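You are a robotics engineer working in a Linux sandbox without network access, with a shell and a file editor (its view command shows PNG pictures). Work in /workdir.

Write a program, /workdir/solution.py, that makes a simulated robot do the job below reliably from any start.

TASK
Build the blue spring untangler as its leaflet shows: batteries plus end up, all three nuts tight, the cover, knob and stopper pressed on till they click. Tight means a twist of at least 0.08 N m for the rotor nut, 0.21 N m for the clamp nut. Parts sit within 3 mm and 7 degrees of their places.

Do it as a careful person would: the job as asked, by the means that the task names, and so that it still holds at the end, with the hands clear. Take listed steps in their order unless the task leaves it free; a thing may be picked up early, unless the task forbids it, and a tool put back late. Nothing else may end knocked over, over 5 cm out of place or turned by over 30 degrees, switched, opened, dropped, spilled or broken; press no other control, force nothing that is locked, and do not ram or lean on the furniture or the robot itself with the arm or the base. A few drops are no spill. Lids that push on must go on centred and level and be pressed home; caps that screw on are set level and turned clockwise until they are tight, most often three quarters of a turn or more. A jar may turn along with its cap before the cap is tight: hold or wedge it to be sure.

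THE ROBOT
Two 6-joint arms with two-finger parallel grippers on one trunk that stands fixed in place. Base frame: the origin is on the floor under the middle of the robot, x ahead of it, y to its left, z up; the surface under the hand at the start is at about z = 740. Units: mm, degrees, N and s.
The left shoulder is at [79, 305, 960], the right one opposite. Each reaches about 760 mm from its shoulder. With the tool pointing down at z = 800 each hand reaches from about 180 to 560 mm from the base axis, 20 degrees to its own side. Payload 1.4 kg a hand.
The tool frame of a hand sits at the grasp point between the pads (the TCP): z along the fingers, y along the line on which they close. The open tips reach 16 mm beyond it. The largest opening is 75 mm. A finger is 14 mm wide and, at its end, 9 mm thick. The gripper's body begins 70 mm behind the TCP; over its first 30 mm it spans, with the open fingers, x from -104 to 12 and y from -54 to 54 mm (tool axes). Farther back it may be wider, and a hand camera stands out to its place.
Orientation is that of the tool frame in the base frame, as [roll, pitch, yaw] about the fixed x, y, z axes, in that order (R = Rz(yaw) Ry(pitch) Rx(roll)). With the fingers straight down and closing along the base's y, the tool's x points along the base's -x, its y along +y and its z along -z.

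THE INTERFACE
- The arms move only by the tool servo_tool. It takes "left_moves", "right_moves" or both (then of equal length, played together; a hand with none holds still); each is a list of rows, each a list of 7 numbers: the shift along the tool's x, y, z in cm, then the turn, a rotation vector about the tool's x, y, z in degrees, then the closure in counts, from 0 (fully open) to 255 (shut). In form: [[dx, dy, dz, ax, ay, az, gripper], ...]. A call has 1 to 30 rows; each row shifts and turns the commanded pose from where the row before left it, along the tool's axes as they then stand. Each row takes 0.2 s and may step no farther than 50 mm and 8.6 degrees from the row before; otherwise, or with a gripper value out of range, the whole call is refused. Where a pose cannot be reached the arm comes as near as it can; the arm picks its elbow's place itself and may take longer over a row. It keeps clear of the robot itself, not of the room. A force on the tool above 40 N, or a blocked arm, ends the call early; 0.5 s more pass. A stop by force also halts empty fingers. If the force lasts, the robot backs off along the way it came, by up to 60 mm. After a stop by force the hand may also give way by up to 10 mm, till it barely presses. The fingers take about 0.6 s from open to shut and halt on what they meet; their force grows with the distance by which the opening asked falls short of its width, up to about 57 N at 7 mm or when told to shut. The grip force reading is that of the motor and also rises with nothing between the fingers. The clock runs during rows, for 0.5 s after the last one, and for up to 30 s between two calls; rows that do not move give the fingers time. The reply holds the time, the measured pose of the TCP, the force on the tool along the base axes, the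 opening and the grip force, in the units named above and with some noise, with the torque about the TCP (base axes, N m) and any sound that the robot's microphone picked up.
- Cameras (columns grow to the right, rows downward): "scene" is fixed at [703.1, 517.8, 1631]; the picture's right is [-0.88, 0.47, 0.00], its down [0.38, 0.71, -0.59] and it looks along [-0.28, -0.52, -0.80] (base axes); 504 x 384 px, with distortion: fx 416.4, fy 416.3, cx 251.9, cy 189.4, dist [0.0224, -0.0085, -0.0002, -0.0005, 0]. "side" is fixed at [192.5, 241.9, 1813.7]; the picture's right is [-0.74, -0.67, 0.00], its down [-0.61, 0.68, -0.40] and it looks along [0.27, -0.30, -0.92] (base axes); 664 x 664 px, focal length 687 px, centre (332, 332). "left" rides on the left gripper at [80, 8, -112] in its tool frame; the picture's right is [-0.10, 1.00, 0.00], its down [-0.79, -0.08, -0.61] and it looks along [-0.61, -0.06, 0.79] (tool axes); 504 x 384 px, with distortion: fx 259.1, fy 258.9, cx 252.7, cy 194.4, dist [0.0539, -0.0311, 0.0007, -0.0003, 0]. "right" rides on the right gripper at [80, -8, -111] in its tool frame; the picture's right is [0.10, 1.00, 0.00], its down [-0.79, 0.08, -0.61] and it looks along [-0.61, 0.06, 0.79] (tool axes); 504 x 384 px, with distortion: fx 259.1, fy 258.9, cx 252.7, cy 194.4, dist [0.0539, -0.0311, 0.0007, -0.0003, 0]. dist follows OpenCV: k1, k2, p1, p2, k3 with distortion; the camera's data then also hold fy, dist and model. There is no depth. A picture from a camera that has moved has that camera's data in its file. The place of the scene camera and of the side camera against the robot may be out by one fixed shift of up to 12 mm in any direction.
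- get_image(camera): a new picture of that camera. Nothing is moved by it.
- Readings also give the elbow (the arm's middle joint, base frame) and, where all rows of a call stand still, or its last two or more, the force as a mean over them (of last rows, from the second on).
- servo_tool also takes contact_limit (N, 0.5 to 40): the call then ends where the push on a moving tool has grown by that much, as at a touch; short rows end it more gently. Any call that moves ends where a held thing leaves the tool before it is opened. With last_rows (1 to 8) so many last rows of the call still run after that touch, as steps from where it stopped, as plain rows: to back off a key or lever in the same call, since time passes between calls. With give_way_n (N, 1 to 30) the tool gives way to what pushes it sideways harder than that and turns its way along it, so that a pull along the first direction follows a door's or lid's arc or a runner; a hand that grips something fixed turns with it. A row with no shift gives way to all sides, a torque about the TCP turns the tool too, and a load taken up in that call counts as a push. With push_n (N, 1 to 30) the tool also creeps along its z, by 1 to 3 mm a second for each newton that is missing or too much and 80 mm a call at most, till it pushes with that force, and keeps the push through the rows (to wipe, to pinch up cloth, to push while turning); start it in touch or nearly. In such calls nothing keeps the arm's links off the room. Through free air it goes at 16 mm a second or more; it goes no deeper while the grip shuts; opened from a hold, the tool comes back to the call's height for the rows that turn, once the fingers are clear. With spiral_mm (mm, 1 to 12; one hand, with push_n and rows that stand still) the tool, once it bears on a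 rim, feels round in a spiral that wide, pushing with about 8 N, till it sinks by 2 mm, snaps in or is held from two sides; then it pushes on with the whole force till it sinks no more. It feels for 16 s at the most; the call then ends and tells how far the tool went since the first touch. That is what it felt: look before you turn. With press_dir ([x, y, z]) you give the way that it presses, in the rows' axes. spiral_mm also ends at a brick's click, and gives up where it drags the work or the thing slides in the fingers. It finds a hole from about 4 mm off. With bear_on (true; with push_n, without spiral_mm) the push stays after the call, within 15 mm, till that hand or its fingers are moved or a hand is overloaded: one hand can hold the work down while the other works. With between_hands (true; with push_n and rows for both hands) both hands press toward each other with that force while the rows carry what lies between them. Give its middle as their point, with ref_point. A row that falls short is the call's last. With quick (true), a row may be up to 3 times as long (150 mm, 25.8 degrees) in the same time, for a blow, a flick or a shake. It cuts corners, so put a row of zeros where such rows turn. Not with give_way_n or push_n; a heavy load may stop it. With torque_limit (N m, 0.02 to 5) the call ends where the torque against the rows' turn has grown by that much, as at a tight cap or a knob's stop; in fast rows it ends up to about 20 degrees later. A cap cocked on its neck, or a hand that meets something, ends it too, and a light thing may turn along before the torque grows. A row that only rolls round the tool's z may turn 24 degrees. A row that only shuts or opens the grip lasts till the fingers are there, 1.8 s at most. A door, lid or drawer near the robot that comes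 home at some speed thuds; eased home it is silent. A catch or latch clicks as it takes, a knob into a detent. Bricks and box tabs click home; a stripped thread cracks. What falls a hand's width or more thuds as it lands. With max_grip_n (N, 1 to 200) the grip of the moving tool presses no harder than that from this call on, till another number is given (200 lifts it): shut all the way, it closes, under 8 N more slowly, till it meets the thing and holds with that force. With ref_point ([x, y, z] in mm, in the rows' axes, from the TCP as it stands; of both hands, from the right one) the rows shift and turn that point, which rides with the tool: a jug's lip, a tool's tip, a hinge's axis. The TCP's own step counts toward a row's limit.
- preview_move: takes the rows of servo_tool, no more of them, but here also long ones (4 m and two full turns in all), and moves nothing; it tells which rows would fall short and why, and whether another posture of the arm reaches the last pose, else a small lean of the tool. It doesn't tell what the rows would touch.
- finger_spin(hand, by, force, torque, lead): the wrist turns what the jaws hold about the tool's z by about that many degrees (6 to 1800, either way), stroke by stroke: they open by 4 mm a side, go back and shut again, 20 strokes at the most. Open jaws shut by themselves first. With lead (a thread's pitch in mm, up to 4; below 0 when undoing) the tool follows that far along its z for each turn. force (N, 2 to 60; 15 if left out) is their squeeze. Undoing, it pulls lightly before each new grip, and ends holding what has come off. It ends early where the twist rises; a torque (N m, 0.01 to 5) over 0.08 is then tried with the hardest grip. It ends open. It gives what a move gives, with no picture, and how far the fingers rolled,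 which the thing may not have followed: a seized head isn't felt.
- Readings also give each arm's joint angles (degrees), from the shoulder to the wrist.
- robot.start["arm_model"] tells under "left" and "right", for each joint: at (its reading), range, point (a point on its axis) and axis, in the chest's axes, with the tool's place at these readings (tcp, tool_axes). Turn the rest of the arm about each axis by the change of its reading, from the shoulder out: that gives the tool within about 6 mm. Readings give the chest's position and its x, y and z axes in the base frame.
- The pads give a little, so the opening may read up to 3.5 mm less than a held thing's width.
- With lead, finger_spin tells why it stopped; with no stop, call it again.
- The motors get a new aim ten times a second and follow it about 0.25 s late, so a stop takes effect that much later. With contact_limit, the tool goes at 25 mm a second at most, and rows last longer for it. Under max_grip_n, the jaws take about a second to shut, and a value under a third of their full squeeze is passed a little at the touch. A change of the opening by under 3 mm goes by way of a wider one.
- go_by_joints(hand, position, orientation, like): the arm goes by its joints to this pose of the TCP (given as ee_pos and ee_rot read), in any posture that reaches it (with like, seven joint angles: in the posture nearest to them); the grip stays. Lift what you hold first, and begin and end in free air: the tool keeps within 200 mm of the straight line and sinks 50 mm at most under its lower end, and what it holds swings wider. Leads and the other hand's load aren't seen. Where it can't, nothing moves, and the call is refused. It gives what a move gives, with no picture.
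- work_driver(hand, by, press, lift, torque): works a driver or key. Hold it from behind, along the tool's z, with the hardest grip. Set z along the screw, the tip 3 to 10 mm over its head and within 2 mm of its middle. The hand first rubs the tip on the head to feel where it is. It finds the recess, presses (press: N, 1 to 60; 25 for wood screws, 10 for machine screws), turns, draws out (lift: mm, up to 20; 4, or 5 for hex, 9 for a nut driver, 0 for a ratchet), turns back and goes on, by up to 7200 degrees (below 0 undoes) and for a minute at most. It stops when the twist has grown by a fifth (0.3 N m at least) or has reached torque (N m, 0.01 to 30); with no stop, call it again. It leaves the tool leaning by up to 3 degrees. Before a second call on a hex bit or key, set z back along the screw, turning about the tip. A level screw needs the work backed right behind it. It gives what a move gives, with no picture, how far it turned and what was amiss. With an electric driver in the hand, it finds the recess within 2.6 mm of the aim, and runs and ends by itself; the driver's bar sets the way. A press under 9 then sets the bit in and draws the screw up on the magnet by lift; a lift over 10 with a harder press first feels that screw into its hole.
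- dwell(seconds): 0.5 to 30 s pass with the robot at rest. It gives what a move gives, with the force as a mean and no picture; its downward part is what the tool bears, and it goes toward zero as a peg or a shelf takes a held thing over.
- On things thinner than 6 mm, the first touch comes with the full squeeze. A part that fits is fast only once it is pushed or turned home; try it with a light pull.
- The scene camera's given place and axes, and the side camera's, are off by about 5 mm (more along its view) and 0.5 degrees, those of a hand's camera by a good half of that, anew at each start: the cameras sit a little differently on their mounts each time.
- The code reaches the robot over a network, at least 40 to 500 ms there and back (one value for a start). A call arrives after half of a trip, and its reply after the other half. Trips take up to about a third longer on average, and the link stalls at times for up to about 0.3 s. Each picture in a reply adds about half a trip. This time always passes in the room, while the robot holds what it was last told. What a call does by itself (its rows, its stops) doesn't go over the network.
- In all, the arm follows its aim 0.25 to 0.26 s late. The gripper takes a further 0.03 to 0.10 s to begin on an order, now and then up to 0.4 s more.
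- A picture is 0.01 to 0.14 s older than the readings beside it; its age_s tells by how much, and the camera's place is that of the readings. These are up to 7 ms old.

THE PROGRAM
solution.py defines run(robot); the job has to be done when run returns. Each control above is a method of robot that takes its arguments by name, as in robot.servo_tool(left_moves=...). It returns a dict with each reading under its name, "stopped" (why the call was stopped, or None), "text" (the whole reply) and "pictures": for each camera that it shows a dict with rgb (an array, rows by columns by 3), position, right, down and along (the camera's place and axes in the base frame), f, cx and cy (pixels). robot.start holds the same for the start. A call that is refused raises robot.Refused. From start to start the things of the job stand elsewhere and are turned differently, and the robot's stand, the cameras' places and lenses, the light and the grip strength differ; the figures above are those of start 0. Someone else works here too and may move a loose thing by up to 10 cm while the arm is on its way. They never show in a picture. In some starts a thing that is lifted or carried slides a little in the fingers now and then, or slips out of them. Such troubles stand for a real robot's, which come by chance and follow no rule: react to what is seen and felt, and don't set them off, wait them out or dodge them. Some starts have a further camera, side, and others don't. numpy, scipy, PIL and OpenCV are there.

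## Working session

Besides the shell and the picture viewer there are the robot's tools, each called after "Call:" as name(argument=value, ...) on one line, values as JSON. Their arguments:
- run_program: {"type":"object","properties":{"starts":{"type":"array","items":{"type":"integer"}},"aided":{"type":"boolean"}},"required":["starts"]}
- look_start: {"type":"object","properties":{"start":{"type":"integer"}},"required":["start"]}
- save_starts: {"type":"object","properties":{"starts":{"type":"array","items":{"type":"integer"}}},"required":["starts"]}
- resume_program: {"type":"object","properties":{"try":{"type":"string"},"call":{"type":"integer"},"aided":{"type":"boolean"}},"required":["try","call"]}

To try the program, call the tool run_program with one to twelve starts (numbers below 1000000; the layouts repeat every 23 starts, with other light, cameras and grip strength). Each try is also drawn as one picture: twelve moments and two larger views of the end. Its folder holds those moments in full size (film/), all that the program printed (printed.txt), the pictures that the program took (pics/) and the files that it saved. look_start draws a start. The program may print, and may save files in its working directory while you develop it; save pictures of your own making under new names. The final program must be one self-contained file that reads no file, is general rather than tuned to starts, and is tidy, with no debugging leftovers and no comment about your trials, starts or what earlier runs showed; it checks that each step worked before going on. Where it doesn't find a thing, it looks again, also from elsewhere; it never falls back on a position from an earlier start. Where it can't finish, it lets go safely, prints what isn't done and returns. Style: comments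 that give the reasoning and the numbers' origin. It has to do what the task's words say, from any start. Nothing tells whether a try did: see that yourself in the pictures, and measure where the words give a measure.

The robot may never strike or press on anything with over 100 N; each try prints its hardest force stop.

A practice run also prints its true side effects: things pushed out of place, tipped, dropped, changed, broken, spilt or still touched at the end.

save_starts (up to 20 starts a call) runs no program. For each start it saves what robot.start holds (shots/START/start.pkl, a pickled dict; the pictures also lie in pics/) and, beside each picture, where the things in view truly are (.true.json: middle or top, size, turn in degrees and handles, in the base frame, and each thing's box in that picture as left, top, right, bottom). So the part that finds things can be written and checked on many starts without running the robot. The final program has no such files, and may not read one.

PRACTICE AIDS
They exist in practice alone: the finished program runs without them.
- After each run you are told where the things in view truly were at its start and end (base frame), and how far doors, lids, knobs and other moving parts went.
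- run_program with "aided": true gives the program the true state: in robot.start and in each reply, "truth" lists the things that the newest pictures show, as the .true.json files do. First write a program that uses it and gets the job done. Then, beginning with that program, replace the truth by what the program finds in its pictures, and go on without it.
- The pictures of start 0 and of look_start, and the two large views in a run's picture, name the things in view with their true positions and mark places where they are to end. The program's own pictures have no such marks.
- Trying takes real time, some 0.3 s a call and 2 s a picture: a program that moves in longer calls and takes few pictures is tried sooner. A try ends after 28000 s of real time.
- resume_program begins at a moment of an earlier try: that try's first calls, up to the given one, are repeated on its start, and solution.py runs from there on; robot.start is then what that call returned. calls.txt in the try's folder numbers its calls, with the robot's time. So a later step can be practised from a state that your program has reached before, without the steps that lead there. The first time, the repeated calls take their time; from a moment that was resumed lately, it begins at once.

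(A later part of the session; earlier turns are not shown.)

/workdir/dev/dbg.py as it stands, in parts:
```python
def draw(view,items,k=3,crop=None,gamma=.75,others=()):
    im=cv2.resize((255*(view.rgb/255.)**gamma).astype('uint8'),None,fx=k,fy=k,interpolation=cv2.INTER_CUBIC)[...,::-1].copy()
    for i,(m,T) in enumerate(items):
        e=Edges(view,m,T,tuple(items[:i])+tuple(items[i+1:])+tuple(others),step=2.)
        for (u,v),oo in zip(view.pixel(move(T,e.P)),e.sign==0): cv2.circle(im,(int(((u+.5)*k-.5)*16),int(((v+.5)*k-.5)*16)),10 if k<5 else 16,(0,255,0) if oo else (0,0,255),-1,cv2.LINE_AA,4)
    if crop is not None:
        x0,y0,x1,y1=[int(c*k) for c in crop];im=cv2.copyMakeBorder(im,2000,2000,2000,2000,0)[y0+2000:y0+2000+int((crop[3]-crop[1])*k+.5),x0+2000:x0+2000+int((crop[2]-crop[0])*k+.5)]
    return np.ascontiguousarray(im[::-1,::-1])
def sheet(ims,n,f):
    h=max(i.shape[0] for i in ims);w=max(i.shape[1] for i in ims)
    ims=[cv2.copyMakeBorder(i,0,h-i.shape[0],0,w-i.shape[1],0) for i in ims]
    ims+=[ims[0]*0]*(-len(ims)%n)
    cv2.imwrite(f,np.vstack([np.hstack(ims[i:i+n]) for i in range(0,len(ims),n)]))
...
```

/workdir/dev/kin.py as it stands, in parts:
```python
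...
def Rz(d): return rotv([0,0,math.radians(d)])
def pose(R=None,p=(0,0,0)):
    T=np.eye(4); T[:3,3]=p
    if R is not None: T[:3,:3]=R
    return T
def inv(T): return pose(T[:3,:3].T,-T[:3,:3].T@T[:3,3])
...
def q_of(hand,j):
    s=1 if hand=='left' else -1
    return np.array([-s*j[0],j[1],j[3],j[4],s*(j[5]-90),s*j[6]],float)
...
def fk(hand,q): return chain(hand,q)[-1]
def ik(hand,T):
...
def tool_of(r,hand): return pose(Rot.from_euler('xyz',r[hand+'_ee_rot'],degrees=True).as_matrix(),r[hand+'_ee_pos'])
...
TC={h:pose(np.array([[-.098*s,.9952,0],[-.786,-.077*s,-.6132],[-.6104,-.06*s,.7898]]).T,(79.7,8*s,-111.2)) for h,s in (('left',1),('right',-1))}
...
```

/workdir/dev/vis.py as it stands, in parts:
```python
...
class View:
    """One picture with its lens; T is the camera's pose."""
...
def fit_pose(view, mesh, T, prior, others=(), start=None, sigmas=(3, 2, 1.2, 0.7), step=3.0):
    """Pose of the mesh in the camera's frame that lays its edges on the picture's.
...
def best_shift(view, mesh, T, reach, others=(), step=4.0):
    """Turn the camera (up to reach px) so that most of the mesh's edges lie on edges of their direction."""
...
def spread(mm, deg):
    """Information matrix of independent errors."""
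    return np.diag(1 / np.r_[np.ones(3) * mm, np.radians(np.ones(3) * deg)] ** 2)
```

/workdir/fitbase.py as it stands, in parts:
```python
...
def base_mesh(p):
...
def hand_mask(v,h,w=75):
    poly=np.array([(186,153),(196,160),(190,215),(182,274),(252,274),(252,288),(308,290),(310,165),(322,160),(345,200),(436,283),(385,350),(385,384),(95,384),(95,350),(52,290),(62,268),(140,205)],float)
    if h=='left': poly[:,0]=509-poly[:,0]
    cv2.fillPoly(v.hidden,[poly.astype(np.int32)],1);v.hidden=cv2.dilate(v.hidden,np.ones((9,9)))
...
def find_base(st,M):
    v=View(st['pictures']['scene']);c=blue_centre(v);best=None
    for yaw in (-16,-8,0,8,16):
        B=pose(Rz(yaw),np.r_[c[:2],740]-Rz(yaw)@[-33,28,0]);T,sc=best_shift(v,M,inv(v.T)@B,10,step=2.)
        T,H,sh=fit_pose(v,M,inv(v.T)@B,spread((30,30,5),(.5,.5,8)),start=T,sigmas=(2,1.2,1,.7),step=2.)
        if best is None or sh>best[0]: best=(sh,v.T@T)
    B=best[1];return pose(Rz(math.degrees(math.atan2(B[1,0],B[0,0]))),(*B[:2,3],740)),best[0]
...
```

```bash
cd /workdir; cat > t7.py <<'E'
exec(open('fitbase.py').read().split("if __name__")[0])
for s in (0,3):
    st,LOG,FR=pickle.load(open(f'runs/007_start{s}/log.pkl','rb'))
    print('start',s,len(LOG),len(FR))
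    for i,(h,tag,q,r) in enumerate(FR):
        if i>50: break
        qc=np.atleast_2d(q)[-1];qm=q_of(h,r[h+'_joint angles']);qi=ik(h,tool_of(r,h))
        print(i,h[0],tag,len(np.atleast_2d(q)),'t%.1f'%r['time_s'],(qc-FR[1][2]).round(1),(qm-qc).round(1),r[h+'_wrist_force'],r[h+'_ft_torque'])
E
python t7.py
```

```text
start 0 45 75
0 l go 1 t1.3 [ 20.3 -29.9   0.5  21.6  -0.2   5. ] [-0.3  0.4 -0.5  0.5  0.4 -0.4] [1.5, -0.4, 0.0] [0.06, 0.01, 0.03]
1 r go 1 t2.7 [0. 0. 0. 0. 0. 0.] [ 0.  -0.6 -0.2 -0.   0.1 -0.7] [-0.5, -0.3, 0.9] [0.01, 0.03, 0.01]
2 r step 3 t6.1 [-3. -3.  3. -3. -3. -3.] [ 0.   0.9 -0.1  0.4  0.6  0.5] [4.1, 2.2, -0.4] [0.01, 0.06, 0.06]
3 r step 1 t7.8 [-3. -3.  3. -3. -3. -3.] [ 0.   0.9 -0.1  0.4  0.6  0.5] [2.7, 1.1, -0.1] [0.0, 0.03, 0.06]
4 r step 3 t9.3 [ 0.  0.  0.  0.  0. -0.] [-0.2 -0.5  0.5 -0.5 -0.4 -0.5] [-0.8, -0.7, -0.5] [-0.01, -0.1, -0.04]
5 r step 1 t11.0 [ 0.  0.  0.  0.  0. -0.] [-0.2 -0.4  0.5 -0.6 -0.5 -0.5] [-1.8, -1.4, -0.5] [-0.02, -0.03, -0.05]
6 r step 5 t12.9 [ 0.  0.  0.  0.  0. -0.] [-0.2 -0.4  0.4 -0.6 -0.5 -0.5] [-2.1, -1.2, -0.5] [0.01, -0.05, -0.06]
7 r step 1 t14.0 [ 0.3  0.3 -0.3  0.3  0.3  0.3] [-0.3 -0.5  0.2 -0.4 -0.5 -0.5] [0.6, -0.1, -0.2] [-0.02, -0.04, -0.05]
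8 r step 1 t15.2 [ 0.6  0.6 -0.6  0.6  0.6  0.6] [-0.3 -0.7  0.5 -0.5 -0.5 -0.5] [-2.2, -2.9, -1.0] [-0.01, -0.05, -0.04]
9 r step 1 t17.0 [ 0.3  0.3 -0.3  0.3  0.3  0.3] [-0.2 -0.5  0.1 -0.1 -0.2 -0.1] [1.3, 0.5, 1.0] [-0.03, 0.02, -0.06]
10 r step 1 t18.1 [ 0.  0.  0.  0.  0. -0.] [ 0.1 -0.2 -0.3  0.2 -0.   0. ] [0.4, 1.4, 1.4] [-0.01, 0.01, 0.05]
11 r step 1 t19.9 [-0.3 -0.3  0.3 -0.3 -0.3 -0.3] [ 0.2  0.1 -0.5  0.6  0.2  0.3] [0.3, 0.8, 0.1] [0.01, 0.01, 0.04]
12 r step 1 t21.0 [-0.6 -0.6  0.6 -0.6 -0.6 -0.6] [ 0.4  0.4 -0.7  0.7  0.4  0.5] [0.9, 1.6, 0.7] [-0.01, 0.07, -0.01]
13 r step 1 t22.7 [-0.9 -0.9  0.9 -0.9 -0.9 -0.9] [ 0.2  0.7 -0.6  0.6  0.6  0.4] [1.5, 0.7, 0.2] [0.02, 0.06, 0.03]
14 r step 1 t23.8 [-1.2 -1.2  1.2 -1.2 -1.2 -1.2] [ 0.3  0.9 -0.4  0.6  0.5  0.4] [1.6, 0.9, -0.1] [0.03, 0.04, 0.02]
15 r step 1 t25.5 [-1.5 -1.5  1.5 -1.5 -1.5 -1.5] [ 0.3  1.1 -0.6  0.8  0.7  0.4] [3.5, 3.0, -0.2] [-0.04, 0.03, 0.04]
16 r step 1 t26.8 [-1.8 -1.8  1.8 -1.8 -1.8 -1.8] [ 0.3  1.  -0.5  0.8  0.5  0.3] [-1.2, -0.1, -0.8] [0.01, 0.0, 0.08]
17 r step 1 t28.5 [-2.1 -2.1  2.1 -2.1 -2.1 -2.1] [ 0.3  0.8 -0.3  0.5  0.3  0.2] [4.1, 1.3, -0.1] [-0.02, 0.06, 0.04]
18 r step 1 t29.7 [-2.4 -2.4  2.4 -2.4 -2.4 -2.4] [ 0.2  1.  -0.3  0.5  0.6  0.2] [0.1, -0.3, -0.8] [0.07, 0.03, 0.01]
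19 r step 10 t33.4 [ 0.6  0.6 -0.6  0.6  0.6  0.6] [-0.3 -0.7  0.5 -0.5 -0.5 -0.5] [-4.3, -1.5, -0.6] [-0.03, -0.04, -0.06]
20 r step 10 t37.0 [-2.4 -2.4  2.4 -2.4 -2.4 -2.4] [ 0.1  1.1 -0.6  0.8  0.9  0.6] [3.0, 0.3, -0.3] [0.02, 0.08, 0.01]
21 r step 3 t39.1 [-0. -0. -0.  0.  0.  0.] [-0.4 -0.7  0.2 -0.2 -0.4 -0.4] [-2.1, -0.8, -0.2] [0.0, -0.03, -0.02]
22 r step 3 t41.3 [ 3.  3.  3.  3. -3.  3.] [-0.5 -0.6 -0.5 -0.6  0.9 -0.2] [0.5, -0.4, 1.0] [0.04, 0.02, -0.01]
23 r step 1 t43.0 [ 3.  3.  3.  3. -3.  3.] [-0.5 -0.6 -0.5 -0.6  0.9 -0.2] [0.8, 0.0, 0.9] [0.05, 0.0, -0.05]
24 r step 3 t44.6 [-0. -0. -0.  0.  0.  0.] [ 0.1  1.4 -0.   0.9 -0.4  0.7] [3.3, 3.0, -0.8] [-0.06, 0.01, -0.01]
25 r step 1 t46.3 [-0. -0. -0.  0.  0.  0.] [ 0.1  1.1 -0.   0.6 -0.5  0.7] [1.6, 0.3, -0.7] [-0.05, 0.0, 0.04]
26 r step 5 t48.3 [-0. -0. -0.  0.  0.  0.] [ 0.1  1.1 -0.   0.5 -0.5  0.6] [2.0, 0.8, -0.4] [-0.05, 0.03, 0.02]
27 r step 1 t49.5 [-0.3 -0.3 -0.3 -0.3  0.3 -0.3] [ 0.2  1.4  0.2  0.9 -0.5  0.5] [-0.1, -0.3, -1.3] [-0.06, 0.02, 0.01]
28 r step 1 t50.6 [-0.6 -0.6 -0.6 -0.6  0.6 -0.6] [ 0.2  1.1  0.4  0.6 -0.6  0.5] [-1.3, 0.6, -1.3] [-0.02, 0.04, 0.02]
29 r step 1 t52.4 [-0.3 -0.3 -0.3 -0.3  0.3 -0.3] [-0.1  0.8  0.1  0.1 -0.2  0.2] [-2.5, 0.1, -1.2] [-0.04, -0.1, -0.08]
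30 r step 1 t53.7 [-0. -0. -0.  0.  0.  0.] [-0.1  0.5 -0.2 -0.1 -0.  -0.1] [1.5, 0.0, -0.6] [-0.02, 0.0, -0.04]
31 r step 1 t55.5 [ 0.3  0.3  0.3  0.3 -0.3  0.3] [-0.4  0.2 -0.4 -0.3  0.2 -0.4] [1.5, 0.4, 0.3] [0.03, -0.01, -0.01]
32 r step 1 t56.5 [ 0.6  0.6  0.6  0.6 -0.6  0.6] [-0.5 -0.1 -0.6 -0.2  0.5 -0.3] [1.5, 1.1, 0.2] [0.02, 0.02, -0.03]
33 r step 1 t58.2 [ 0.9  0.9  0.9  0.9 -0.9  0.9] [-0.3 -0.3 -0.2 -0.4  0.3 -0.4] [-0.6, -0.5, 1.8] [0.05, 0.0, -0.03]
34 r step 1 t59.5 [ 1.2  1.2  1.2  1.2 -1.2  1.2] [-0.4 -0.6 -0.1 -0.5  0.3 -0.4] [-2.5, -2.0, 0.3] [0.05, -0.01, -0.01]
35 r step 1 t61.2 [ 1.5  1.5  1.5  1.5 -1.5  1.5] [-0.5 -0.7 -0.3 -0.3  0.7 -0.3] [0.6, 0.2, 0.2] [0.03, 0.01, -0.02]
36 r step 1 t62.4 [ 1.8  1.8  1.8  1.8 -1.8  1.8] [-0.5 -0.7 -0.5 -0.2  0.7 -0.3] [-0.5, -0.3, 1.3] [0.06, 0.0, 0.01]
37 r step 1 t64.1 [ 2.1  2.1  2.1  2.1 -2.1  2.1] [-0.4 -0.7 -0.7 -0.3  0.7 -0.3] [-0.5, 0.3, 0.9] [0.06, 0.01, 0.03]
38 r step 1 t65.2 [ 2.4  2.4  2.4  2.4 -2.4  2.4] [-0.4 -0.9 -0.3 -0.5  0.6 -0.4] [-1.9, -1.9, 0.2] [0.08, -0.02, 0.01]
39 r step 10 t68.7 [-0.6 -0.6 -0.6 -0.6  0.6 -0.6] [ 0.3  1.2  0.2  0.7 -0.5  0.4] [1.3, 0.6, -1.1] [-0.05, -0.01, 0.0]
40 r step 10 t72.2 [ 2.4  2.4  2.4  2.4 -2.4  2.4] [-0.3 -0.8 -0.  -0.7  0.5 -0.5] [0.8, 0.8, 1.3] [0.01, 0.05, 0.0]
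41 r step 3 t74.4 [ 0.  0. -0.  0.  0. -0.] [ 0.1  1.2  0.5  0.7 -0.3  0.6] [0.5, 0.8, -0.9] [-0.07, 0.01, 0.0]
42 r shake1.2,14,2 16 t79.1 [ 2.  2. -2.  2.  2.  2.] [-0.1  0.2 -0.2 -0.   0.1  0.1] [0.5, 0.9, -0.4] [0.0, 0.01, 0.0]
43 r shake1.2,14,2 16 t83.9 [ 0.  0. -0.  0.  0. -0.] [-0.1  0.1 -0.  -0.   0.2  0. ] [-0.8, -0.8, 0.0] [0.01, -0.02, 0.03]
44 r shake1.2,14,4 16 t88.6 [ 2.  2. -2.  2.  2.  2.] [-0.3  0.4 -0.3  0.4  0.2  0. ] [0.8, 0.4, 0.2] [-0.03, 0.01, -0.05]
45 r shake1.2,14,4 16 t93.3 [ 0.  0. -0.  0.  0. -0.] [-0.1  0.3 -0.1  0.1  0.2  0. ] [0.9, 0.5, 0.3] [-0.03, -0.04, -0.02]
46 r shake1.5,28,4 30 t100.9 [ 2.  2. -2.  2.  2.  2.] [-0.1  0.1  0.2 -0.1  0.1 -0.1] [-0.5, -0.4, 0.7] [-0.04, -0.02, 0.0]
47 r shake1.5,28,4 30 t108.5 [ 0.  0. -0.  0.  0. -0.] [-0.1  0.1 -0.   0.1  0.1  0. ] [-0.6, 0.5, -0.8] [0.0, -0.01, -0.03]
48 r shake0.8,14,4 16 t113.3 [ 2.  2. -2.  2.  2.  2.] [-0.1 -0.2 -0.   0.2  0.2  0.1] [0.4, 0.0, 0.7] [-0.01, 0.01, 0.03]
49 r shake0.8,14,4 16 t118.1 [ 0.  0. -0.  0.  0. -0.] [-0.2  0.5  0.1 -0.1  0.1  0.1] [-1.4, 0.4, -1.1] [-0.02, -0.06, -0.03]
50 r go 1 t120.6 [-69.7 -29.9   0.5  21.6  -0.2   5. ] [ 0.3  0.7 -0.7 -0.7  0.1  0.1] [1.8, -1.1, 1.4] [-0.03, -0.07, -0.01]
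start 3 45 75
0 r go 1 t1.9 [-17.9 -31.2   2.3  21.    0.2  -5. ] [ 0.2  0.7 -0.7  0.6  0.6 -0.1] [2.8, -0.8, 2.6] [0.03, 0.02, -0.04]
1 l go 1 t3.7 [0. 0. 0. 0. 0. 0.] [ 0.1 -0.5  0.1  0.4 -0.5 -0.3] [0.9, -0.5, 0.9] [0.02, 0.06, -0.11]
2 l step 3 t7.2 [-3. -3.  3. -3. -3. -3.] [ 0.2  0.9 -0.4  0.3  0.5  0.3] [2.2, -1.2, 0.5] [0.03, 0.04, 0.07]
3 l step 1 t9.0 [-3. -3.  3. -3. -3. -3.] [ 0.2  0.9 -0.4  0.3  0.5  0.3] [2.6, -1.2, 0.6] [0.04, 0.05, 0.05]
4 l step 3 t10.5 [0. 0. 0. 0. 0. 0.] [-0.2 -0.6  0.5 -0.4 -0.7 -0.3] [-1.2, 0.4, -0.4] [-0.03, -0.02, 0.0]
5 l step 1 t12.3 [0. 0. 0. 0. 0. 0.] [-0.2 -0.6  0.4 -0.4 -0.7 -0.4] [-2.2, 0.8, -1.2] [-0.04, -0.03, -0.01]
6 l step 5 t14.2 [0. 0. 0. 0. 0. 0.] [-0.2 -0.6  0.4 -0.4 -0.7 -0.4] [-2.5, 1.4, -0.1] [-0.03, 0.0, -0.04]
7 l step 1 t15.3 [ 0.3  0.3 -0.3  0.3  0.3  0.3] [-0.3 -0.8  0.7 -0.7 -0.4 -0.4] [-2.1, 0.3, -0.6] [-0.06, -0.04, -0.03]
8 l step 1 t16.5 [ 0.6  0.6 -0.6  0.6  0.6  0.6] [-0.3 -0.6  0.6 -0.5 -0.6 -0.3] [-2.5, 1.3, -1.0] [0.01, -0.06, -0.02]
9 l step 1 t18.4 [ 0.3  0.3 -0.3  0.3  0.3  0.3] [-0.1 -0.4  0.3 -0.2 -0.3 -0.1] [-1.1, 0.3, -0.4] [-0.06, 0.01, -0.04]
10 l step 1 t19.5 [0. 0. 0. 0. 0. 0.] [ 0.2 -0.1  0.   0.1 -0.2  0.1] [0.0, 0.4, 0.2] [0.0, 0.02, -0.02]
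11 l step 1 t21.3 [-0.3 -0.3  0.3 -0.3 -0.3 -0.3] [ 0.2  0.2 -0.2  0.2  0.1  0.4] [-2.1, 0.7, -0.8] [-0.02, -0.03, 0.05]
12 l step 1 t22.5 [-0.6 -0.6  0.6 -0.6 -0.6 -0.6] [ 0.1  0.5 -0.3  0.2  0.5  0.5] [2.3, -0.7, 0.2] [-0.01, 0.04, 0.01]
13 l step 1 t24.3 [-0.9 -0.9  0.9 -0.9 -0.9 -0.9] [ 0.3  0.8 -0.6  0.5  0.5  0.6] [-0.5, 0.2, -0.3] [0.03, -0.02, 0.05]
14 l step 1 t25.5 [-1.2 -1.2  1.2 -1.2 -1.2 -1.2] [ 0.2  0.9 -0.5  0.3  0.7  0.5] [2.2, -1.6, 0.0] [0.05, 0.02, 0.04]
15 l step 1 t27.3 [-1.5 -1.5  1.5 -1.5 -1.5 -1.5] [ 0.2  0.9 -0.5  0.5  0.9  0.4] [4.5, -1.9, 0.6] [0.05, 0.07, 0.02]
16 l step 1 t28.5 [-1.8 -1.8  1.8 -1.8 -1.8 -1.8] [ 0.3  0.9 -0.3  0.4  0.3  0.3] [0.0, -0.2, 0.4] [0.05, -0.01, 0.05]
17 l step 1 t30.4 [-2.1 -2.1  2.1 -2.1 -2.1 -2.1] [ 0.1  1.1 -0.6  0.7  0.6  0.6] [-0.9, 0.6, 0.1] [0.01, 0.02, 0.01]
18 l step 1 t31.6 [-2.4 -2.4  2.4 -2.4 -2.4 -2.4] [ 0.4  0.8 -0.3  0.3  0.4  0.5] [1.1, -1.3, 0.4] [0.03, 0.02, -0.01]
19 l step 10 t35.1 [ 0.6  0.6 -0.6  0.6  0.6  0.6] [-0.3 -0.7  0.6 -0.5 -0.6 -0.4] [-2.2, 0.6, -0.5] [-0.04, -0.04, 0.02]
20 l step 10 t38.8 [-2.4 -2.4  2.4 -2.4 -2.4 -2.4] [ 0.1  0.9 -0.6  0.6  0.6  0.6] [1.7, -1.8, 0.3] [0.02, 0.0, 0.06]
21 l step 3 t41.1 [-0. -0. -0.  0.  0.  0.] [-0.1 -0.8  0.9 -0.7 -1.  -0.3] [-3.3, 1.1, 0.1] [-0.03, -0.02, -0.01]
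22 l step 3 t43.2 [ 3.  3.  3.  3. -3.  3.] [-0.1 -0.9 -0.2 -0.8  0.4 -0.3] [0.8, -0.8, 0.2] [0.03, -0.07, 0.0]
23 l step 1 t45.2 [ 3.  3.  3.  3. -3.  3.] [-0.  -0.9 -0.2 -0.8  0.4 -0.3] [-0.4, -0.1, -0.1] [0.01, -0.07, -0.02]
24 l step 3 t46.9 [-0. -0. -0.  0.  0.  0.] [ 0.3  0.9  0.5  0.5 -0.7  0.5] [3.1, -1.2, -1.7] [-0.03, 0.12, -0.01]
25 l step 1 t48.6 [-0. -0. -0.  0.  0.  0.] [ 0.2  0.8  0.5  0.4 -0.7  0.4] [1.5, -0.4, -1.0] [-0.05, 0.02, 0.0]
26 l step 5 t50.6 [-0. -0. -0.  0.  0.  0.] [ 0.2  0.8  0.5  0.4 -0.7  0.4] [1.3, -1.6, -0.4] [0.0, 0.05, 0.01]
27 l step 1 t51.7 [-0.3 -0.3 -0.3 -0.3  0.3 -0.3] [ 0.3  0.8  0.6  0.4 -0.8  0.6] [3.1, -2.1, -1.4] [-0.05, 0.08, 0.01]
28 l step 1 t52.9 [-0.6 -0.6 -0.6 -0.6  0.6 -0.6] [ 0.1  0.8  0.8  0.4 -0.5  0.5] [-0.6, 0.1, -1.7] [-0.01, 0.04, 0.03]
29 l step 1 t54.8 [-0.3 -0.3 -0.3 -0.3  0.3 -0.3] [ 0.1  0.6  0.4 -0.1 -0.4  0.3] [-1.7, 0.3, -0.9] [-0.01, 0.0, -0.02]
30 l step 1 t55.9 [-0. -0. -0.  0.  0.  0.] [-0.2  0.2  0.1 -0.2  0.   0.1] [2.0, -0.1, 0.0] [0.01, 0.0, 0.01]
31 l step 1 t57.8 [ 0.3  0.3  0.3  0.3 -0.3  0.3] [-0.2 -0.1 -0.1 -0.4  0.1 -0.2] [3.6, -2.6, -0.5] [0.12, 0.03, 0.01]
32 l step 1 t59.0 [ 0.6  0.6  0.6  0.6 -0.6  0.6] [-0.2 -0.3 -0.3 -0.4  0.4 -0.2] [-0.4, 0.0, 0.8] [0.04, -0.05, 0.02]
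33 l step 1 t60.8 [ 0.9  0.9  0.9  0.9 -0.9  0.9] [-0.4 -0.6 -0.4 -0.4  0.6 -0.5] [1.2, -0.3, 1.2] [0.02, -0.03, -0.03]
34 l step 1 t62.0 [ 1.2  1.2  1.2  1.2 -1.2  1.2] [-0.1 -0.7 -0.2 -0.2  0.5 -0.4] [1.6, -1.0, 0.9] [0.0, 0.04, -0.06]
35 l step 1 t64.0 [ 1.5  1.5  1.5  1.5 -1.5  1.5] [-0.3 -0.8 -0.4 -0.3  0.8 -0.3] [-0.5, 0.3, 0.8] [-0.01, -0.02, -0.01]
36 l step 1 t65.1 [ 1.8  1.8  1.8  1.8 -1.8  1.8] [-0.2 -0.7 -0.5 -0.5  0.5 -0.3] [-0.4, 0.4, 0.7] [-0.01, -0.04, 0.0]
37 l step 1 t66.9 [ 2.1  2.1  2.1  2.1 -2.1  2.1] [-0.3 -0.9 -0.4 -0.4  0.7 -0.6] [0.3, -0.8, 0.8] [0.05, -0.02, 0.05]
38 l step 1 t68.0 [ 2.4  2.4  2.4  2.4 -2.4  2.4] [-0.2 -0.9 -0.1 -0.5  0.5 -0.6] [0.7, -0.4, 0.9] [0.05, -0.03, 0.01]
39 l step 10 t71.7 [-0.6 -0.6 -0.6 -0.6  0.6 -0.6] [ 0.2  0.8  0.4  0.3 -0.6  0.6] [3.4, -2.2, -1.2] [0.06, 0.05, 0.07]
40 l step 10 t75.3 [ 2.4  2.4  2.4  2.4 -2.4  2.4] [-0.1 -0.7 -0.2 -0.4  0.4 -0.5] [0.0, 0.4, 0.3] [0.03, -0.03, -0.04]
41 l step 3 t77.7 [ 0.  0. -0.  0.  0. -0.] [ 0.4  1.1  0.2  0.6 -0.8  0.3] [0.8, -0.7, -1.5] [-0.02, 0.08, 0.0]
42 l shake1.2,14,2 16 t82.5 [ 2.  2. -2.  2.  2.  2.] [-0.   0.   0.2 -0.1  0.   0.2] [1.8, 0.3, 0.3] [0.04, 0.02, -0.04]
43 l shake1.2,14,2 16 t87.4 [ 0.  0. -0.  0.  0. -0.] [-0.   0.4  0.1  0.   0.   0.1] [0.4, -0.2, -0.7] [-0.03, 0.01, 0.01]
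44 l shake1.2,14,4 16 t92.2 [ 2.  2. -2.  2.  2.  2.] [-0.   0.1  0.3  0.  -0.1  0.1] [-0.7, 0.0, 0.3] [0.04, 0.03, 0.01]
45 l shake1.2,14,4 16 t97.0 [ 0.  0. -0.  0.  0. -0.] [-0.1 -0.1  0.3 -0.3  0.   0.1] [0.2, 0.4, -0.1] [0.01, -0.02, -0.03]
46 l shake1.5,28,4 30 t104.7 [ 2.  2. -2.  2.  2.  2.] [-0.1 -0.1  0.3 -0.1  0.   0.1] [-2.7, 0.7, -0.6] [-0.05, -0.05, -0.01]
47 l shake1.5,28,4 30 t112.3 [ 0.  0. -0.  0.  0. -0.] [-0.1 -0.1  0.3 -0.3  0.   0.1] [-0.4, -0.7, 0.0] [0.03, 0.01, 0.0]
48 l shake0.8,14,4 16 t117.3 [ 2.  2. -2.  2.  2.  2.] [-0.  -0.3  0.4 -0.1 -0.1  0.2] [-1.5, 0.8, -1.0] [-0.02, 0.01, 0.03]
49 l shake0.8,14,4 16 t122.2 [ 0.  0. -0.  0.  0. -0.] [-0.   0.1  0.4 -0.1  0.   0.3] [0.3, -0.2, -0.7] [0.04, 0.01, 0.01]
50 l go 1 t124.8 [ 72.1 -31.2   2.3  21.    0.2  -5. ] [ 0.   0.5  0.8 -0.9  0.8  0.3] [0.4, -0.2, -0.5] [0.06, -0.03, 0.08]
```

```bash
cd /workdir; cat > t7.py <<'E'
exec(open('fitbase.py').read().split("if __name__")[0])
for s in (13,):
    st,LOG,FR=pickle.load(open(f'runs/007_start{s}/log.pkl','rb'))
    print('start',s,len(LOG),len(FR))
    for i,(h,tag,q,r) in enumerate(FR):
        if i>50 or i==0: continue
        qc=np.atleast_2d(q)[-1];qm=q_of(h,r[h+'_joint angles']);qi=ik(h,tool_of(r,h))
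        print(i,tag[:5],len(np.atleast_2d(q)),(qc-FR[1][2]).round(1)[1],(qi-qc).round(2),(qm-qi).round(2),(tool_of(r,h)-fk(h,qc))[:3,3].round(1))
print(FR[5][3])
E
python t7.py
```

```text
start 13 45 75
1 go 1 0.0 [-0.   -0.55 -0.76  0.69  0.13 -0.27] [ 0.02 -0.11  0.08  0.02 -0.08 -0.03] [ 1.8 -0.3  6.7]
2 step 3 -3.0 [ 0.33  0.57 -0.04  0.31  0.53  0.19] [-0.01  0.07 -0.14  0.1   0.02  0.02] [ 0.4  3.8 -3.8]
3 step 1 -3.0 [ 0.35  0.65 -0.13  0.43  0.52  0.17] [-0.02 -0.01 -0.05 -0.02  0.03  0.03] [ 0.4  3.9 -3.9]
4 step 3 0.0 [-0.24 -0.8   0.76 -0.73 -0.6  -0.61] [-0.04  0.04 -0.04  0.04  0.05  0.01] [-1.7 -2.4  1.8]
5 step 1 0.0 [-0.24 -0.81  0.74 -0.71 -0.6  -0.61] [-0.04  0.04 -0.02  0.02  0.05  0.01] [-1.7 -2.4  1.9]
6 step 5 0.0 [-0.24 -0.79  0.72 -0.7  -0.6  -0.61] [-0.04  0.02  0.    0.01  0.05  0.01] [-1.6 -2.4  1.9]
7 step 1 0.3 [-0.28 -0.8   0.82 -0.76 -0.24 -0.22] [-0.    0.04 -0.1   0.07 -0.01  0.02] [-1.6 -1.9  1.5]
8 step 1 0.6 [-0.17 -0.7   0.61 -0.67 -0.71 -0.61] [-0.01  0.03  0.01 -0.02  0.06  0.01] [-1.1 -2.5  1.9]
9 step 1 0.3 [ 0.01 -0.35  0.21 -0.31 -0.36 -0.19] [ 0.01 -0.01  0.11 -0.08  0.01 -0.  ] [ 0.  -1.   1.4]
10 step 1 0.0 [ 0.13 -0.17  0.06 -0.14 -0.1  -0.01] [-0.01  0.01 -0.04  0.05 -0.05  0.01] [0.6 0.3 0.9]
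11 step 1 -0.3 [ 0.2   0.16 -0.24  0.12  0.21  0.32] [ 0.03  0.07 -0.04  0.09 -0.07 -0.02] [1.3 1.2 0.1]
12 step 1 -0.6 [ 0.23  0.46 -0.25  0.14  0.46  0.49] [-0.01 -0.02 -0.03  0.07 -0.01  0.01] [ 1.5  2.  -1.8]
13 step 1 -0.9 [ 0.46  0.77 -0.58  0.42  0.2   0.4 ] [-0.04 -0.04 -0.    0.09  0.05 -0.  ] [ 2.1  2.6 -2.3]
14 step 1 -1.2 [ 0.23  0.9  -0.47  0.51  0.6   0.45] [-0.01  0.04 -0.01 -0.   -0.05 -0.05] [ 1.   2.7 -3.7]
15 step 1 -1.5 [ 0.41  0.72 -0.22  0.52  0.23  0.31] [ 0.02  0.01 -0.06 -0.01  0.02  0.1 ] [ 0.1  3.5 -3.9]
16 step 1 -1.8 [ 0.33  0.74 -0.34  0.52  0.47  0.39] [-0.01  0.    0.06 -0.01 -0.02  0.01] [ 0.7  3.3 -3.4]
17 step 1 -2.1 [ 0.41  0.98 -0.6   0.83  0.22  0.34] [ 0.01 -0.05  0.02 -0.02  0.03 -0.03] [ 0.6  3.2 -3.8]
18 step 1 -2.4 [ 0.3   0.92 -0.54  0.64  0.53  0.36] [ 0.02  0.01 -0.04  0.07  0.02 -0.06] [ 1.1  3.1 -3.7]
19 step 10 0.6 [-0.24 -0.61  0.64 -0.67 -0.38 -0.26] [-0.04 -0.05 -0.02 -0.02  0.03 -0.04] [-1.2 -2.2  1.2]
20 step 10 -2.4 [ 0.14  0.71 -0.17  0.59  0.73  0.6 ] [-0.02  0.03 -0.01 -0.08  0.02  0.  ] [-0.6  3.3 -4.2]
21 step 3 -0.0 [-0.1  -0.7   0.66 -0.73 -0.76 -0.74] [ 0.02 -0.07  0.06 -0.06  0.   -0.06] [-1.  -2.1  1.7]
22 step 3 3.0 [-0.23 -0.66 -0.48 -0.48  0.37 -0.57] [ 0.05 -0.1   0.1  -0.11 -0.03 -0.03] [ 5.4 -2.3  5.9]
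23 step 1 3.0 [-0.23 -0.68 -0.43 -0.53  0.27 -0.57] [ 0.05  0.02  0.05 -0.06  0.07 -0.02] [ 5.2 -2.5  5.8]
24 step 3 -0.0 [ 0.49  0.61  0.61  0.87 -0.86  0.2 ] [ 0.03 -0.07  0.02 -0.06  0.01  0.  ] [-6.6  3.9 -7.4]
25 step 1 -0.0 [ 0.48  0.61  0.58  0.89 -0.86  0.22] [-0.06 -0.08  0.04 -0.08  0.   -0.01] [-6.6  3.8 -7.3]
26 step 5 -0.0 [ 0.45  0.55  0.62  0.81 -0.84  0.24] [-0.03 -0.02 -0.    0.01 -0.02 -0.03] [-6.5  3.6 -7.1]
27 step 1 -0.3 [ 0.27  0.88  0.33  0.83 -0.47  0.49] [-0.05  0.06 -0.01 -0.02  0.01  0.01] [-5.5  2.8 -7.9]
28 step 1 -0.6 [ 0.19  1.18  0.12  0.69 -0.3   0.46] [ 0.04 -0.04 -0.    0.12  0.04 -0.06] [-4.1  2.2 -8.7]
29 step 1 -0.3 [ 0.15  0.82 -0.14  0.4  -0.22  0.1 ] [-0.03  0.02 -0.03  0.01  0.07  0.  ] [-1.4  1.  -4.8]
30 step 1 -0.0 [-0.18  0.53 -0.38  0.14  0.22 -0.07] [ 0.    0.01 -0.09  0.07  0.03 -0.02] [ 0.6 -0.9 -1.5]
31 step 1 0.3 [-0.34  0.18 -0.57 -0.15  0.33 -0.32] [-0.04  0.05 -0.01  0.06  0.01  0.02] [ 2.7 -2.5  1.8]
32 step 1 0.6 [-0.2  -0.12 -0.31 -0.43  0.48 -0.35] [ 0.02 -0.04 -0.07  0.04  0.07 -0.04] [ 3.4 -1.3  2.5]
33 step 1 0.9 [-0.26 -0.43 -0.28 -0.4   0.44 -0.29] [-0.02  0.06 -0.1   0.01  0.01  0.1 ] [ 3.3 -1.8  4.2]
34 step 1 1.2 [-0.34 -0.63 -0.35 -0.55  0.52 -0.49] [-0.04 -0.03  0.07 -0.04 -0.08 -0.  ] [ 4.4 -2.5  5.8]
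35 step 1 1.5 [-0.18 -0.62 -0.51 -0.56  0.32 -0.54] [ 0.   -0.05 -0.07  0.07  0.02  0.04] [ 5.5 -2.4  6.4]
36 step 1 1.8 [-0.08 -0.72 -0.34 -0.6   0.15 -0.43] [-0.   -0.04 -0.04  0.01 -0.   -0.07] [ 5.  -2.   6.2]
37 step 1 2.1 [-0.37 -0.57 -0.38 -0.42  0.5  -0.41] [-0.01  0.   -0.1   0.03  0.05  0.01] [ 4.  -2.5  5.2]
38 step 1 2.4 [-0.28 -0.63 -0.35 -0.55  0.37 -0.47] [ 0.   -0.03  0.07 -0.04 -0.02 -0.03] [ 4.6 -2.5  5.4]
39 step 10 -0.6 [ 0.33  0.95  0.4   0.93 -0.51  0.24] [-0.01 -0.02  0.02 -0.02 -0.04  0.06] [-5.9  3.7 -8.9]
40 step 10 2.4 [-0.02 -0.79 -0.07 -0.58  0.24 -0.53] [ 0.04  0.03 -0.01 -0.01  0.    0.03] [ 4.  -0.8  5.1]
41 step 3 -0.0 [ 0.26  0.85  0.63  0.63 -0.35  0.52] [ 0.06 -0.02 -0.01 -0.02 -0.1  -0.11] [-6.2  3.4 -8.9]
42 shake 16 2.0 [ 0.01  0.03  0.17  0.02 -0.02 -0.03] [ 0.01  0.01  0.05 -0.11  0.07  0.04] [-1.   0.5 -1. ]
43 shake 16 0.0 [ 0.15  0.18  0.08 -0.11 -0.14 -0.02] [-0.03  0.06 -0.05  0.02 -0.01  0.02] [ 0.1  0.6 -1.4]
44 shake 16 2.0 [-0.02  0.2   0.05  0.06 -0.12 -0.  ] [-0.06 -0.07  0.08 -0.05  0.07  0.11] [-0.9 -0.1 -1.5]
45 shake 16 0.0 [-0.1   0.02  0.28 -0.02  0.2   0.13] [ 0.02  0.02 -0.05  0.03  0.04  0.08] [-1.4  0.5 -1.5]
46 shake 30 2.0 [-0.09 -0.13  0.24 -0.09  0.04  0.05] [ 0.01 -0.04  0.08 -0.    0.01 -0.05] [-1.  -0.1 -0.3]
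47 shake 30 0.0 [ 0.13  0.05  0.05  0.05 -0.17 -0.09] [-0.01 -0.02 -0.02 -0.04  0.02 -0.01] [-0.3  0.6 -0.6]
48 shake 16 2.0 [-0.08  0.01  0.21 -0.2  -0.03  0.13] [-0.    0.02 -0.08  0.11 -0.02 -0.03] [-0.6 -0.5 -0.9]
49 shake 16 0.0 [-0.1   0.19  0.14 -0.08 -0.13  0.04] [ 0.03  0.05 -0.02 -0.01 -0.02 -0.04] [-1.1 -0.7 -1.8]
50 go 1 -24.8 [-0.04  0.38  0.49 -0.97 -0.23  0.12] [-0.06  0.02  0.01 -0.03  0.03  0.08] [ 2.8  1.4 -3.3]
{'stopped': None, 'time_s': 6.9, 'left_ee_pos': [393.8, 122.9, 903.2], 'left_ee_rot': [-177.3, 22.8, 157.7], 'left_wrist_force': [-1.9, 1.5, -0.5], 'left_mean force': [-1.95, 1.08, -0.57], 'left_ft_torque': [-0.04, -0.01, -0.08], 'left_width': 74.8, 'left_grasp_force': 0.1, 'left_joint angles': [27.1, 14.0, 0.0, 107.0, 36.1, 89.2, 4.4], 'left_elbow': [134.5, 259.6, 1218.2], 'right_ee_pos': [272.2, -512.8, 1049.8], 'right_ee_rot': [-179.6, 29.5, 135.4], 'right_wrist_force': [0.7, -1.0, 2.1], 'right_mean force': [1.11, -0.84, 1.12], 'right_ft_torque': [-0.01, 0.03, 0.0], 'right_width': 74.8, 'right_grasp_force': 0.1, 'right_joint angles': [-44.9, -9.7, 0.0, 99.6, 60.6, 90.3, -0.3], 'right_elbow': [45.3, -284.2, 1218.8], "left joints allow a turn about the tool's z of": [130.0, -110.0], 'chest position': [0.2, -0.2, 960.0], 'chest axes': [[1.0, 0.0, 0.0], [0.0, 1.0, 0.0], [0.0, 0.0, 1.0]]}
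```

```bash
cd /workdir; cat > t8.py <<'E'
exec(open('fitbase.py').read().split("if __name__")[0])
p,_=pickle.load(open('basefits3.pkl','rb'));M=base_mesh(p)
out={}
for s in (0,3,13):
    st,LOG,FR=pickle.load(open(f'runs/007_start{s}/log.pkl','rb'))
    B,sh=find_base(st,M);print('start',s,B[:3,3],sh);last=None;out[s]=[]
    for h,tag,r,pic,n in LOG:
        if tag=='hand': continue
        v=View(pic);hand_mask(v,h);T0=inv(v.T)@B
        if last is None:
            best=None
            for roll in (-4,0,4):
                T,sc=best_shift(v,M,pose(Rz(roll))@T0,75)
                T,H,sh=fit_pose(v,M,T,spread(30,8),sigmas=(4,3,2,1.5,1,.7))
                if best is None or sh>best[0]: best=(sh,T)
            sh,T=best
        else:
            T,sc=best_shift(v,M,last@T0,20)
            T,H,sh=fit_pose(v,M,T,spread(30,8),sigmas=(3,2,1.5,1,.7,.7))
        last=T@inv(T0)
        C=B@inv(T);tr,rd=C@inv(TC[h]),v.T@inv(TC[h]);q=ik(h,rd);qt=ik(h,tr)
        out[s].append((h,tag,n,tr,rd))
        qc=np.atleast_2d(FR[n-1][2])[-1]
        if s!=13: print(n-1,tag[:3],round(sh,2),(tr-rd)[:3,3].round(1),(qt-q).round(2),'lag',(q-qc).round(1),'mv',np.linalg.norm((rd-tool_of(r,h))[:3,3]).round(1))
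pickle.dump(out,open('t8.pkl','wb'))
E
OMP_NUM_THREADS=1 python t8.py
```

```text
start 0 [ 526.83 -134.13  740.  ] 0.8535364072605884
1 rin 0.89 [-12.5  -2.6  -4.4] [ 0.23  1.69 -2.12  5.23  0.72  1.07] lag [ 0.1 -0.5 -0.1 -0.1  0.1 -0.7] mv 0.9
1 rin 0.89 [-12.5  -2.6  -4.6] [ 0.24  1.68 -2.05  5.14  0.71  1.06] lag [ 0.1 -0.5 -0.1 -0.   0.1 -0.7] mv 0.9
1 rin 0.9 [-12.5  -2.6  -4.7] [ 0.23  1.69 -2.04  5.13  0.72  1.06] lag [ 0.1 -0.5 -0.1 -0.   0.1 -0.7] mv 0.9
2 ste 0.88 [-14.2   0.2  -6.5] [ 0.52  1.63 -1.59  4.76  0.91  1.02] lag [ 0.2  1.  -0.1  0.4  0.5  0.4] mv 1.3
4 ste 0.89 [-12.3  -3.7  -4.4] [ 0.13  1.68 -2.09  5.25  0.55  1.03] lag [-0.  -0.3  0.5 -0.7 -0.6 -0.6] mv 0.9
8 ste 0.9 [-11.7  -4.2  -4.4] [ 0.03  1.78 -2.22  5.3   0.6   1.12] lag [-0.1 -0.7  0.6 -0.6 -0.6 -0.5] mv 1.1
10 ste 0.91 [-12.6  -2.1  -4.9] [ 0.33  1.85 -2.2   5.25  0.67  1.08] lag [ 0.2 -0.1 -0.2  0.2 -0.1 -0. ] mv 1.2
12 ste 0.89 [-13.2  -0.9  -4.9] [ 0.5   1.83 -2.17  5.22  0.71  1.04] lag [ 0.5  0.5 -0.6  0.6  0.2  0.4] mv 1.1
14 ste 0.9 [-13.4  -0.6  -5.7] [ 0.5   1.88 -2.06  5.09  0.81  1.07] lag [ 0.5  0.9 -0.4  0.6  0.5  0.4] mv 0.7
16 ste 0.9 [-13.6  -0.4  -5.8] [ 0.5   1.8  -1.92  4.98  0.84  1.05] lag [ 0.4  1.  -0.5  0.8  0.4  0.2] mv 0.4
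18 ste 0.88 [-13.6   0.2  -6.2] [ 0.51  1.84 -1.93  4.98  0.95  0.99] lag [ 0.4  1.  -0.2  0.4  0.6  0.2] mv 1.2
19 ste 0.89 [-11.8  -4.1  -4.5] [ 0.08  1.69 -2.05  5.13  0.53  1.09] lag [-0.1 -0.5  0.5 -0.5 -0.6 -0.6] mv 1.3
20 ste 0.88 [-13.5  -0.   -6.4] [ 0.48  1.81 -1.84  4.86  0.93  1.06] lag [ 0.3  1.2 -0.6  0.8  0.8  0.6] mv 0.9
21 ste 0.89 [-11.6  -3.5  -4.8] [ 0.1   1.92 -2.35  5.35  0.6   1.01] lag [-0.2 -0.6  0.2 -0.3 -0.4 -0.4] mv 1.0
22 ste 0.87 [-10.1  -4.   -1.2] [-0.07  2.01 -2.78  5.57  0.87  1.27] lag [-0.4 -0.5 -0.5 -0.6  0.8 -0.3] mv 1.1
24 ste 0.89 [-12.6  -1.7  -5.1] [ 0.42  2.   -2.26  5.2   0.63  1.15] lag [ 0.3  1.2  0.   0.5 -0.5  0.6] mv 1.9
28 ste 0.9 [-12.7  -1.2  -5.7] [ 0.46  2.06 -2.32  5.27  0.65  1.12] lag [ 0.3  1.1  0.4  0.6 -0.7  0.5] mv 0.8
30 ste 0.89 [-11.7  -2.8  -5.5] [ 0.19  2.   -2.26  5.17  0.65  1.07] lag [ 0.   0.5 -0.1 -0.2 -0.1 -0.1] mv 1.1
32 ste 0.9 [-11.2  -3.6  -4.5] [ 0.02  1.98 -2.4   5.32  0.78  1.15] lag [-0.2 -0.  -0.5 -0.3  0.4 -0.4] mv 1.9
34 ste 0.9 [-11.2  -3.4  -3.6] [ 0.07  1.86 -2.31  5.21  0.74  1.11] lag [-0.2 -0.5  0.1 -0.6  0.3 -0.4] mv 1.5
36 ste 0.87 [-11.1  -3.6  -2.9] [ 0.07  1.82 -2.32  5.2   0.71  1.09] lag [-0.3 -0.6 -0.5 -0.3  0.6 -0.4] mv 1.2
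38 ste 0.88 [-10.3  -3.6  -1.9] [-0.04  2.16 -2.93  5.72  0.9   1.23] lag [-0.2 -0.7 -0.3 -0.4  0.5 -0.4] mv 1.9
39 ste 0.9 [-12.6  -1.3  -5.8] [ 0.44  2.13 -2.39  5.33  0.64  1.11] lag [ 0.4  1.3  0.2  0.7 -0.6  0.4] mv 0.9
40 ste 0.87 [-10.3  -4.   -2. ] [-0.11  2.16 -2.9   5.72  0.95  1.25] lag [-0.2 -0.7 -0.  -0.6  0.4 -0.5] mv 0.8
41 ste 0.88 [-12.8  -1.7  -5.1] [ 0.43  1.97 -2.16  5.13  0.66  1.14] lag [ 0.3  1.1  0.5  0.6 -0.5  0.6] mv 1.0
42 sha 0.9 [-11.3  -4.3  -4.3] [ 0.03  1.85 -2.2   5.13  0.73  1.35] lag [ 0.1  0.3 -0.1 -0.  -0.   0. ] mv 1.2
43 sha 0.88 [-12.2  -1.8  -4.9] [ 0.32  2.04 -2.46  5.4   0.74  1.12] lag [ 0.   0.2  0.1  0.   0.1 -0.1] mv 1.1
44 sha 0.89 [-11.5  -4.2  -4.2] [ 0.04  1.86 -2.22  5.18  0.73  1.33] lag [-0.1  0.4 -0.3  0.4  0.1 -0. ] mv 1.0
45 sha 0.9 [-12.1  -2.2  -5.2] [ 0.26  2.   -2.32  5.26  0.73  1.12] lag [ 0.   0.3 -0.   0.   0.1 -0. ] mv 1.0
46 sha 0.89 [-11.9  -3.6  -4.4] [ 0.18  1.77 -2.07  5.05  0.67  1.28] lag [ 0.   0.1  0.2 -0.1  0.1 -0.1] mv 0.7
47 sha 0.89 [-12.2  -1.8  -5.1] [ 0.32  2.04 -2.4   5.32  0.77  1.13] lag [ 0.1  0.2 -0.   0.1  0.  -0. ] mv 1.0
48 sha 0.9 [-12.   -3.7  -4.2] [ 0.16  1.73 -2.05  5.06  0.67  1.28] lag [ 0.  -0.2  0.1  0.1  0.1  0.1] mv 0.8
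49 sha 0.88 [-12.2  -2.9  -5.2] [ 0.2   1.88 -2.12  5.11  0.69  1.13] lag [ 0.1  0.6  0.2 -0.2  0.   0.1] mv 1.6
start 3 [528.67  10.74 740.  ] 0.8235177473725956
1 rin 0.84 [-8.1 -0.5  2.4] [ 0.08 -4.39  6.18 -5.2  -0.85  2.96] lag [ 0.  -0.3 -0.1  0.6 -0.5 -0.5] mv 0.7
1 rin 0.85 [-8.  -0.6  2.5] [ 0.08 -4.34  6.1  -5.14 -0.84  2.96] lag [ 0.  -0.3 -0.1  0.6 -0.5 -0.5] mv 0.7
1 rin 0.84 [-7.9 -0.6  2.5] [ 0.1  -4.29  6.04 -5.09 -0.87  2.96] lag [ 0.  -0.3 -0.1  0.6 -0.5 -0.5] mv 0.6
2 ste 0.82 [-8.   0.4  3. ] [ 0.06 -4.23  5.83 -4.87 -0.54  3.23] lag [ 0.3  1.1 -0.6  0.5  0.5  0.2] mv 0.5
4 ste 0.84 [-8.7 -1.3  2.4] [-0.09 -4.39  6.24 -5.27 -0.77  3.03] lag [-0.2 -0.4  0.2 -0.2 -0.7 -0.4] mv 0.5
8 ste 0.83 [-8.3 -1.3  2.6] [-0.03 -4.32  6.09 -5.14 -0.84  2.96] lag [-0.3 -0.5  0.4 -0.3 -0.6 -0.4] mv 0.6
10 ste 0.82 [-7.5 -0.4  2.6] [ 0.07 -4.2   5.91 -5.   -0.64  3.09] lag [ 0.2  0.1 -0.2  0.3 -0.1  0. ] mv 0.6
12 ste 0.83 [-7.1  0.5  2.4] [ 0.21 -4.19  5.96 -5.06 -0.67  3.09] lag [ 0.1  0.6 -0.5  0.4  0.5  0.4] mv 0.7
14 ste 0.82 [-7.4  0.4  2.2] [ 0.11 -4.23  6.05 -5.14 -0.5   3.18] lag [ 0.2  1.1 -0.7  0.5  0.7  0.4] mv 0.7
16 ste 0.83 [-7.5  0.2  2.5] [ 0.06 -4.13  5.82 -4.92 -0.46  3.25] lag [ 0.4  1.  -0.5  0.5  0.3  0.2] mv 0.2
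18 ste 0.82 [-7.6  0.3  2.6] [ 0.07 -4.14  5.81 -4.92 -0.5   3.26] lag [ 0.4  0.9 -0.4  0.4  0.4  0.4] mv 0.5
19 ste 0.83 [-8.  -1.8  2.5] [-0.08 -4.2   5.93 -5.06 -0.8   3.  ] lag [-0.2 -0.5  0.4 -0.3 -0.5 -0.5] mv 0.5
20 ste 0.82 [-7.7  0.   2.7] [ 0.01 -4.06  5.63 -4.69 -0.45  3.32] lag [ 0.2  1.1 -0.8  0.8  0.6  0.5] mv 0.7
21 ste 0.82 [-8.7 -1.8  2.9] [-0.18 -4.28  5.94 -4.96 -0.67  3.1 ] lag [-0.1 -0.6  0.6 -0.5 -0.9 -0.4] mv 0.9
22 ste 0.83 [-6.  -0.2  0.9] [ 0.18 -4.07  6.   -5.44 -0.59  2.76] lag [-0.  -0.7 -0.3 -0.6  0.5 -0.4] mv 0.5
24 ste 0.86 [-7.1  0.4  1.7] [ 0.24 -4.16  6.07 -5.19 -0.75  3.08] lag [ 0.2  0.9  0.3  0.6 -0.7  0.4] mv 1.7
28 ste 0.84 [-7.6 -0.2  2.3] [ 0.11 -4.18  5.94 -4.98 -0.7   3.21] lag [ 0.2  1.   0.6  0.5 -0.5  0.4] mv 0.7
30 ste 0.83 [-8.4 -1.6  2.2] [-0.17 -4.27  6.11 -5.19 -0.6   3.14] lag [-0.1  0.4 -0.1 -0.  -0.  -0. ] mv 0.8
32 ste 0.85 [-7.9 -1.3  2.4] [-0.13 -4.3   6.07 -5.17 -0.5   3.08] lag [-0.2 -0.1 -0.6 -0.2  0.4 -0.2] mv 0.6
34 ste 0.85 [-7.4 -0.6  1.9] [ 0.04 -4.32  6.18 -5.35 -0.64  2.91] lag [-0.1 -0.6 -0.3 -0.   0.5 -0.5] mv 0.4
36 ste 0.87 [-7.3 -0.5  1.8] [ 0.05 -4.38  6.31 -5.5  -0.59  2.9 ] lag [-0.2 -0.5 -0.7 -0.3  0.5 -0.4] mv 0.7
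38 ste 0.86 [-6.9 -0.3  1.3] [ 0.08 -4.24  6.14 -5.37 -0.53  2.88] lag [-0.2 -0.7 -0.3 -0.3  0.5 -0.6] mv 0.6
39 ste 0.83 [-7.9  0.2  2.4] [ 0.12 -4.35  6.18 -5.16 -0.67  3.14] lag [ 0.1  1.   0.2  0.4 -0.5  0.6] mv 1.2
40 ste 0.84 [-6.9  0.1  1.1] [ 0.15 -4.23  6.18 -5.4  -0.6   2.79] lag [-0.1 -0.5 -0.5 -0.2  0.5 -0.6] mv 0.7
41 ste 0.85 [-7.3  0.5  1.9] [ 0.24 -4.27  6.16 -5.22 -0.75  3.07] lag [ 0.4  1.2  0.   0.8 -0.8  0.2] mv 0.4
42 sha 0.83 [-6.9 -0.3  2.1] [ 0.16 -4.17  6.   -5.1  -0.71  2.98] lag [ 0.   0.2 -0.   0.1 -0.   0.1] mv 0.5
43 sha 0.85 [-7.6 -0.1  2.3] [ 0.12 -4.28  6.08 -5.14 -0.7   3.07] lag [ 0.1  0.6 -0.1  0.2 -0.  -0. ] mv 0.7
44 sha 0.84 [-6.7 -0.3  2. ] [ 0.18 -4.13  5.95 -5.09 -0.73  2.95] lag [ 0.1  0.3  0.1  0.2 -0.1  0. ] mv 0.6
45 sha 0.85 [-7.8 -0.2  2.6] [ 0.11 -4.32  6.07 -5.09 -0.77  3.01] lag [-0.1  0.   0.1 -0.1 -0.  -0. ] mv 0.7
46 sha 0.85 [-6.6  0.3  2.1] [ 0.24 -4.21  6.03 -5.14 -0.67  2.95] lag [-0.   0.   0.1  0.1 -0.  -0. ] mv 0.7
47 sha 0.84 [-7.9  0.2  2.7] [ 0.16 -4.41  6.19 -5.17 -0.79  2.96] lag [-0.1  0.1  0.1 -0.1  0.   0. ] mv 1.0
48 sha 0.84 [-6.9  0.3  2.3] [ 0.25 -4.27  6.07 -5.1  -0.77  2.9 ] lag [-0.  -0.1  0.1  0.1 -0.1  0.1] mv 0.7
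49 sha 0.84 [-7.6  0.7  2.5] [ 0.22 -4.34  6.11 -5.08 -0.72  3.06] lag [-0.   0.3  0.1  0.1  0.   0.1] mv 0.6
start 13 [527.14  61.53 740.  ] 0.751131221719457
```

```bash
cd /workdir; cat > t9.py <<'E'
exec(open('fitbase.py').read().split("if __name__")[0])
ims=[]
for s in (0,):
    st,LOG,FR=pickle.load(open(f'runs/007_start{s}/log.pkl','rb'))
    for h,tag,r,pic,n in LOG:
        if tag!='hand': continue
        v=View(pic);ims.append(draw(v,[],1.3))
print(len(ims));sheet(ims,3,'v/a.png')
E
OMP_NUM_THREADS=1 python t9.py
```

```text
12
```

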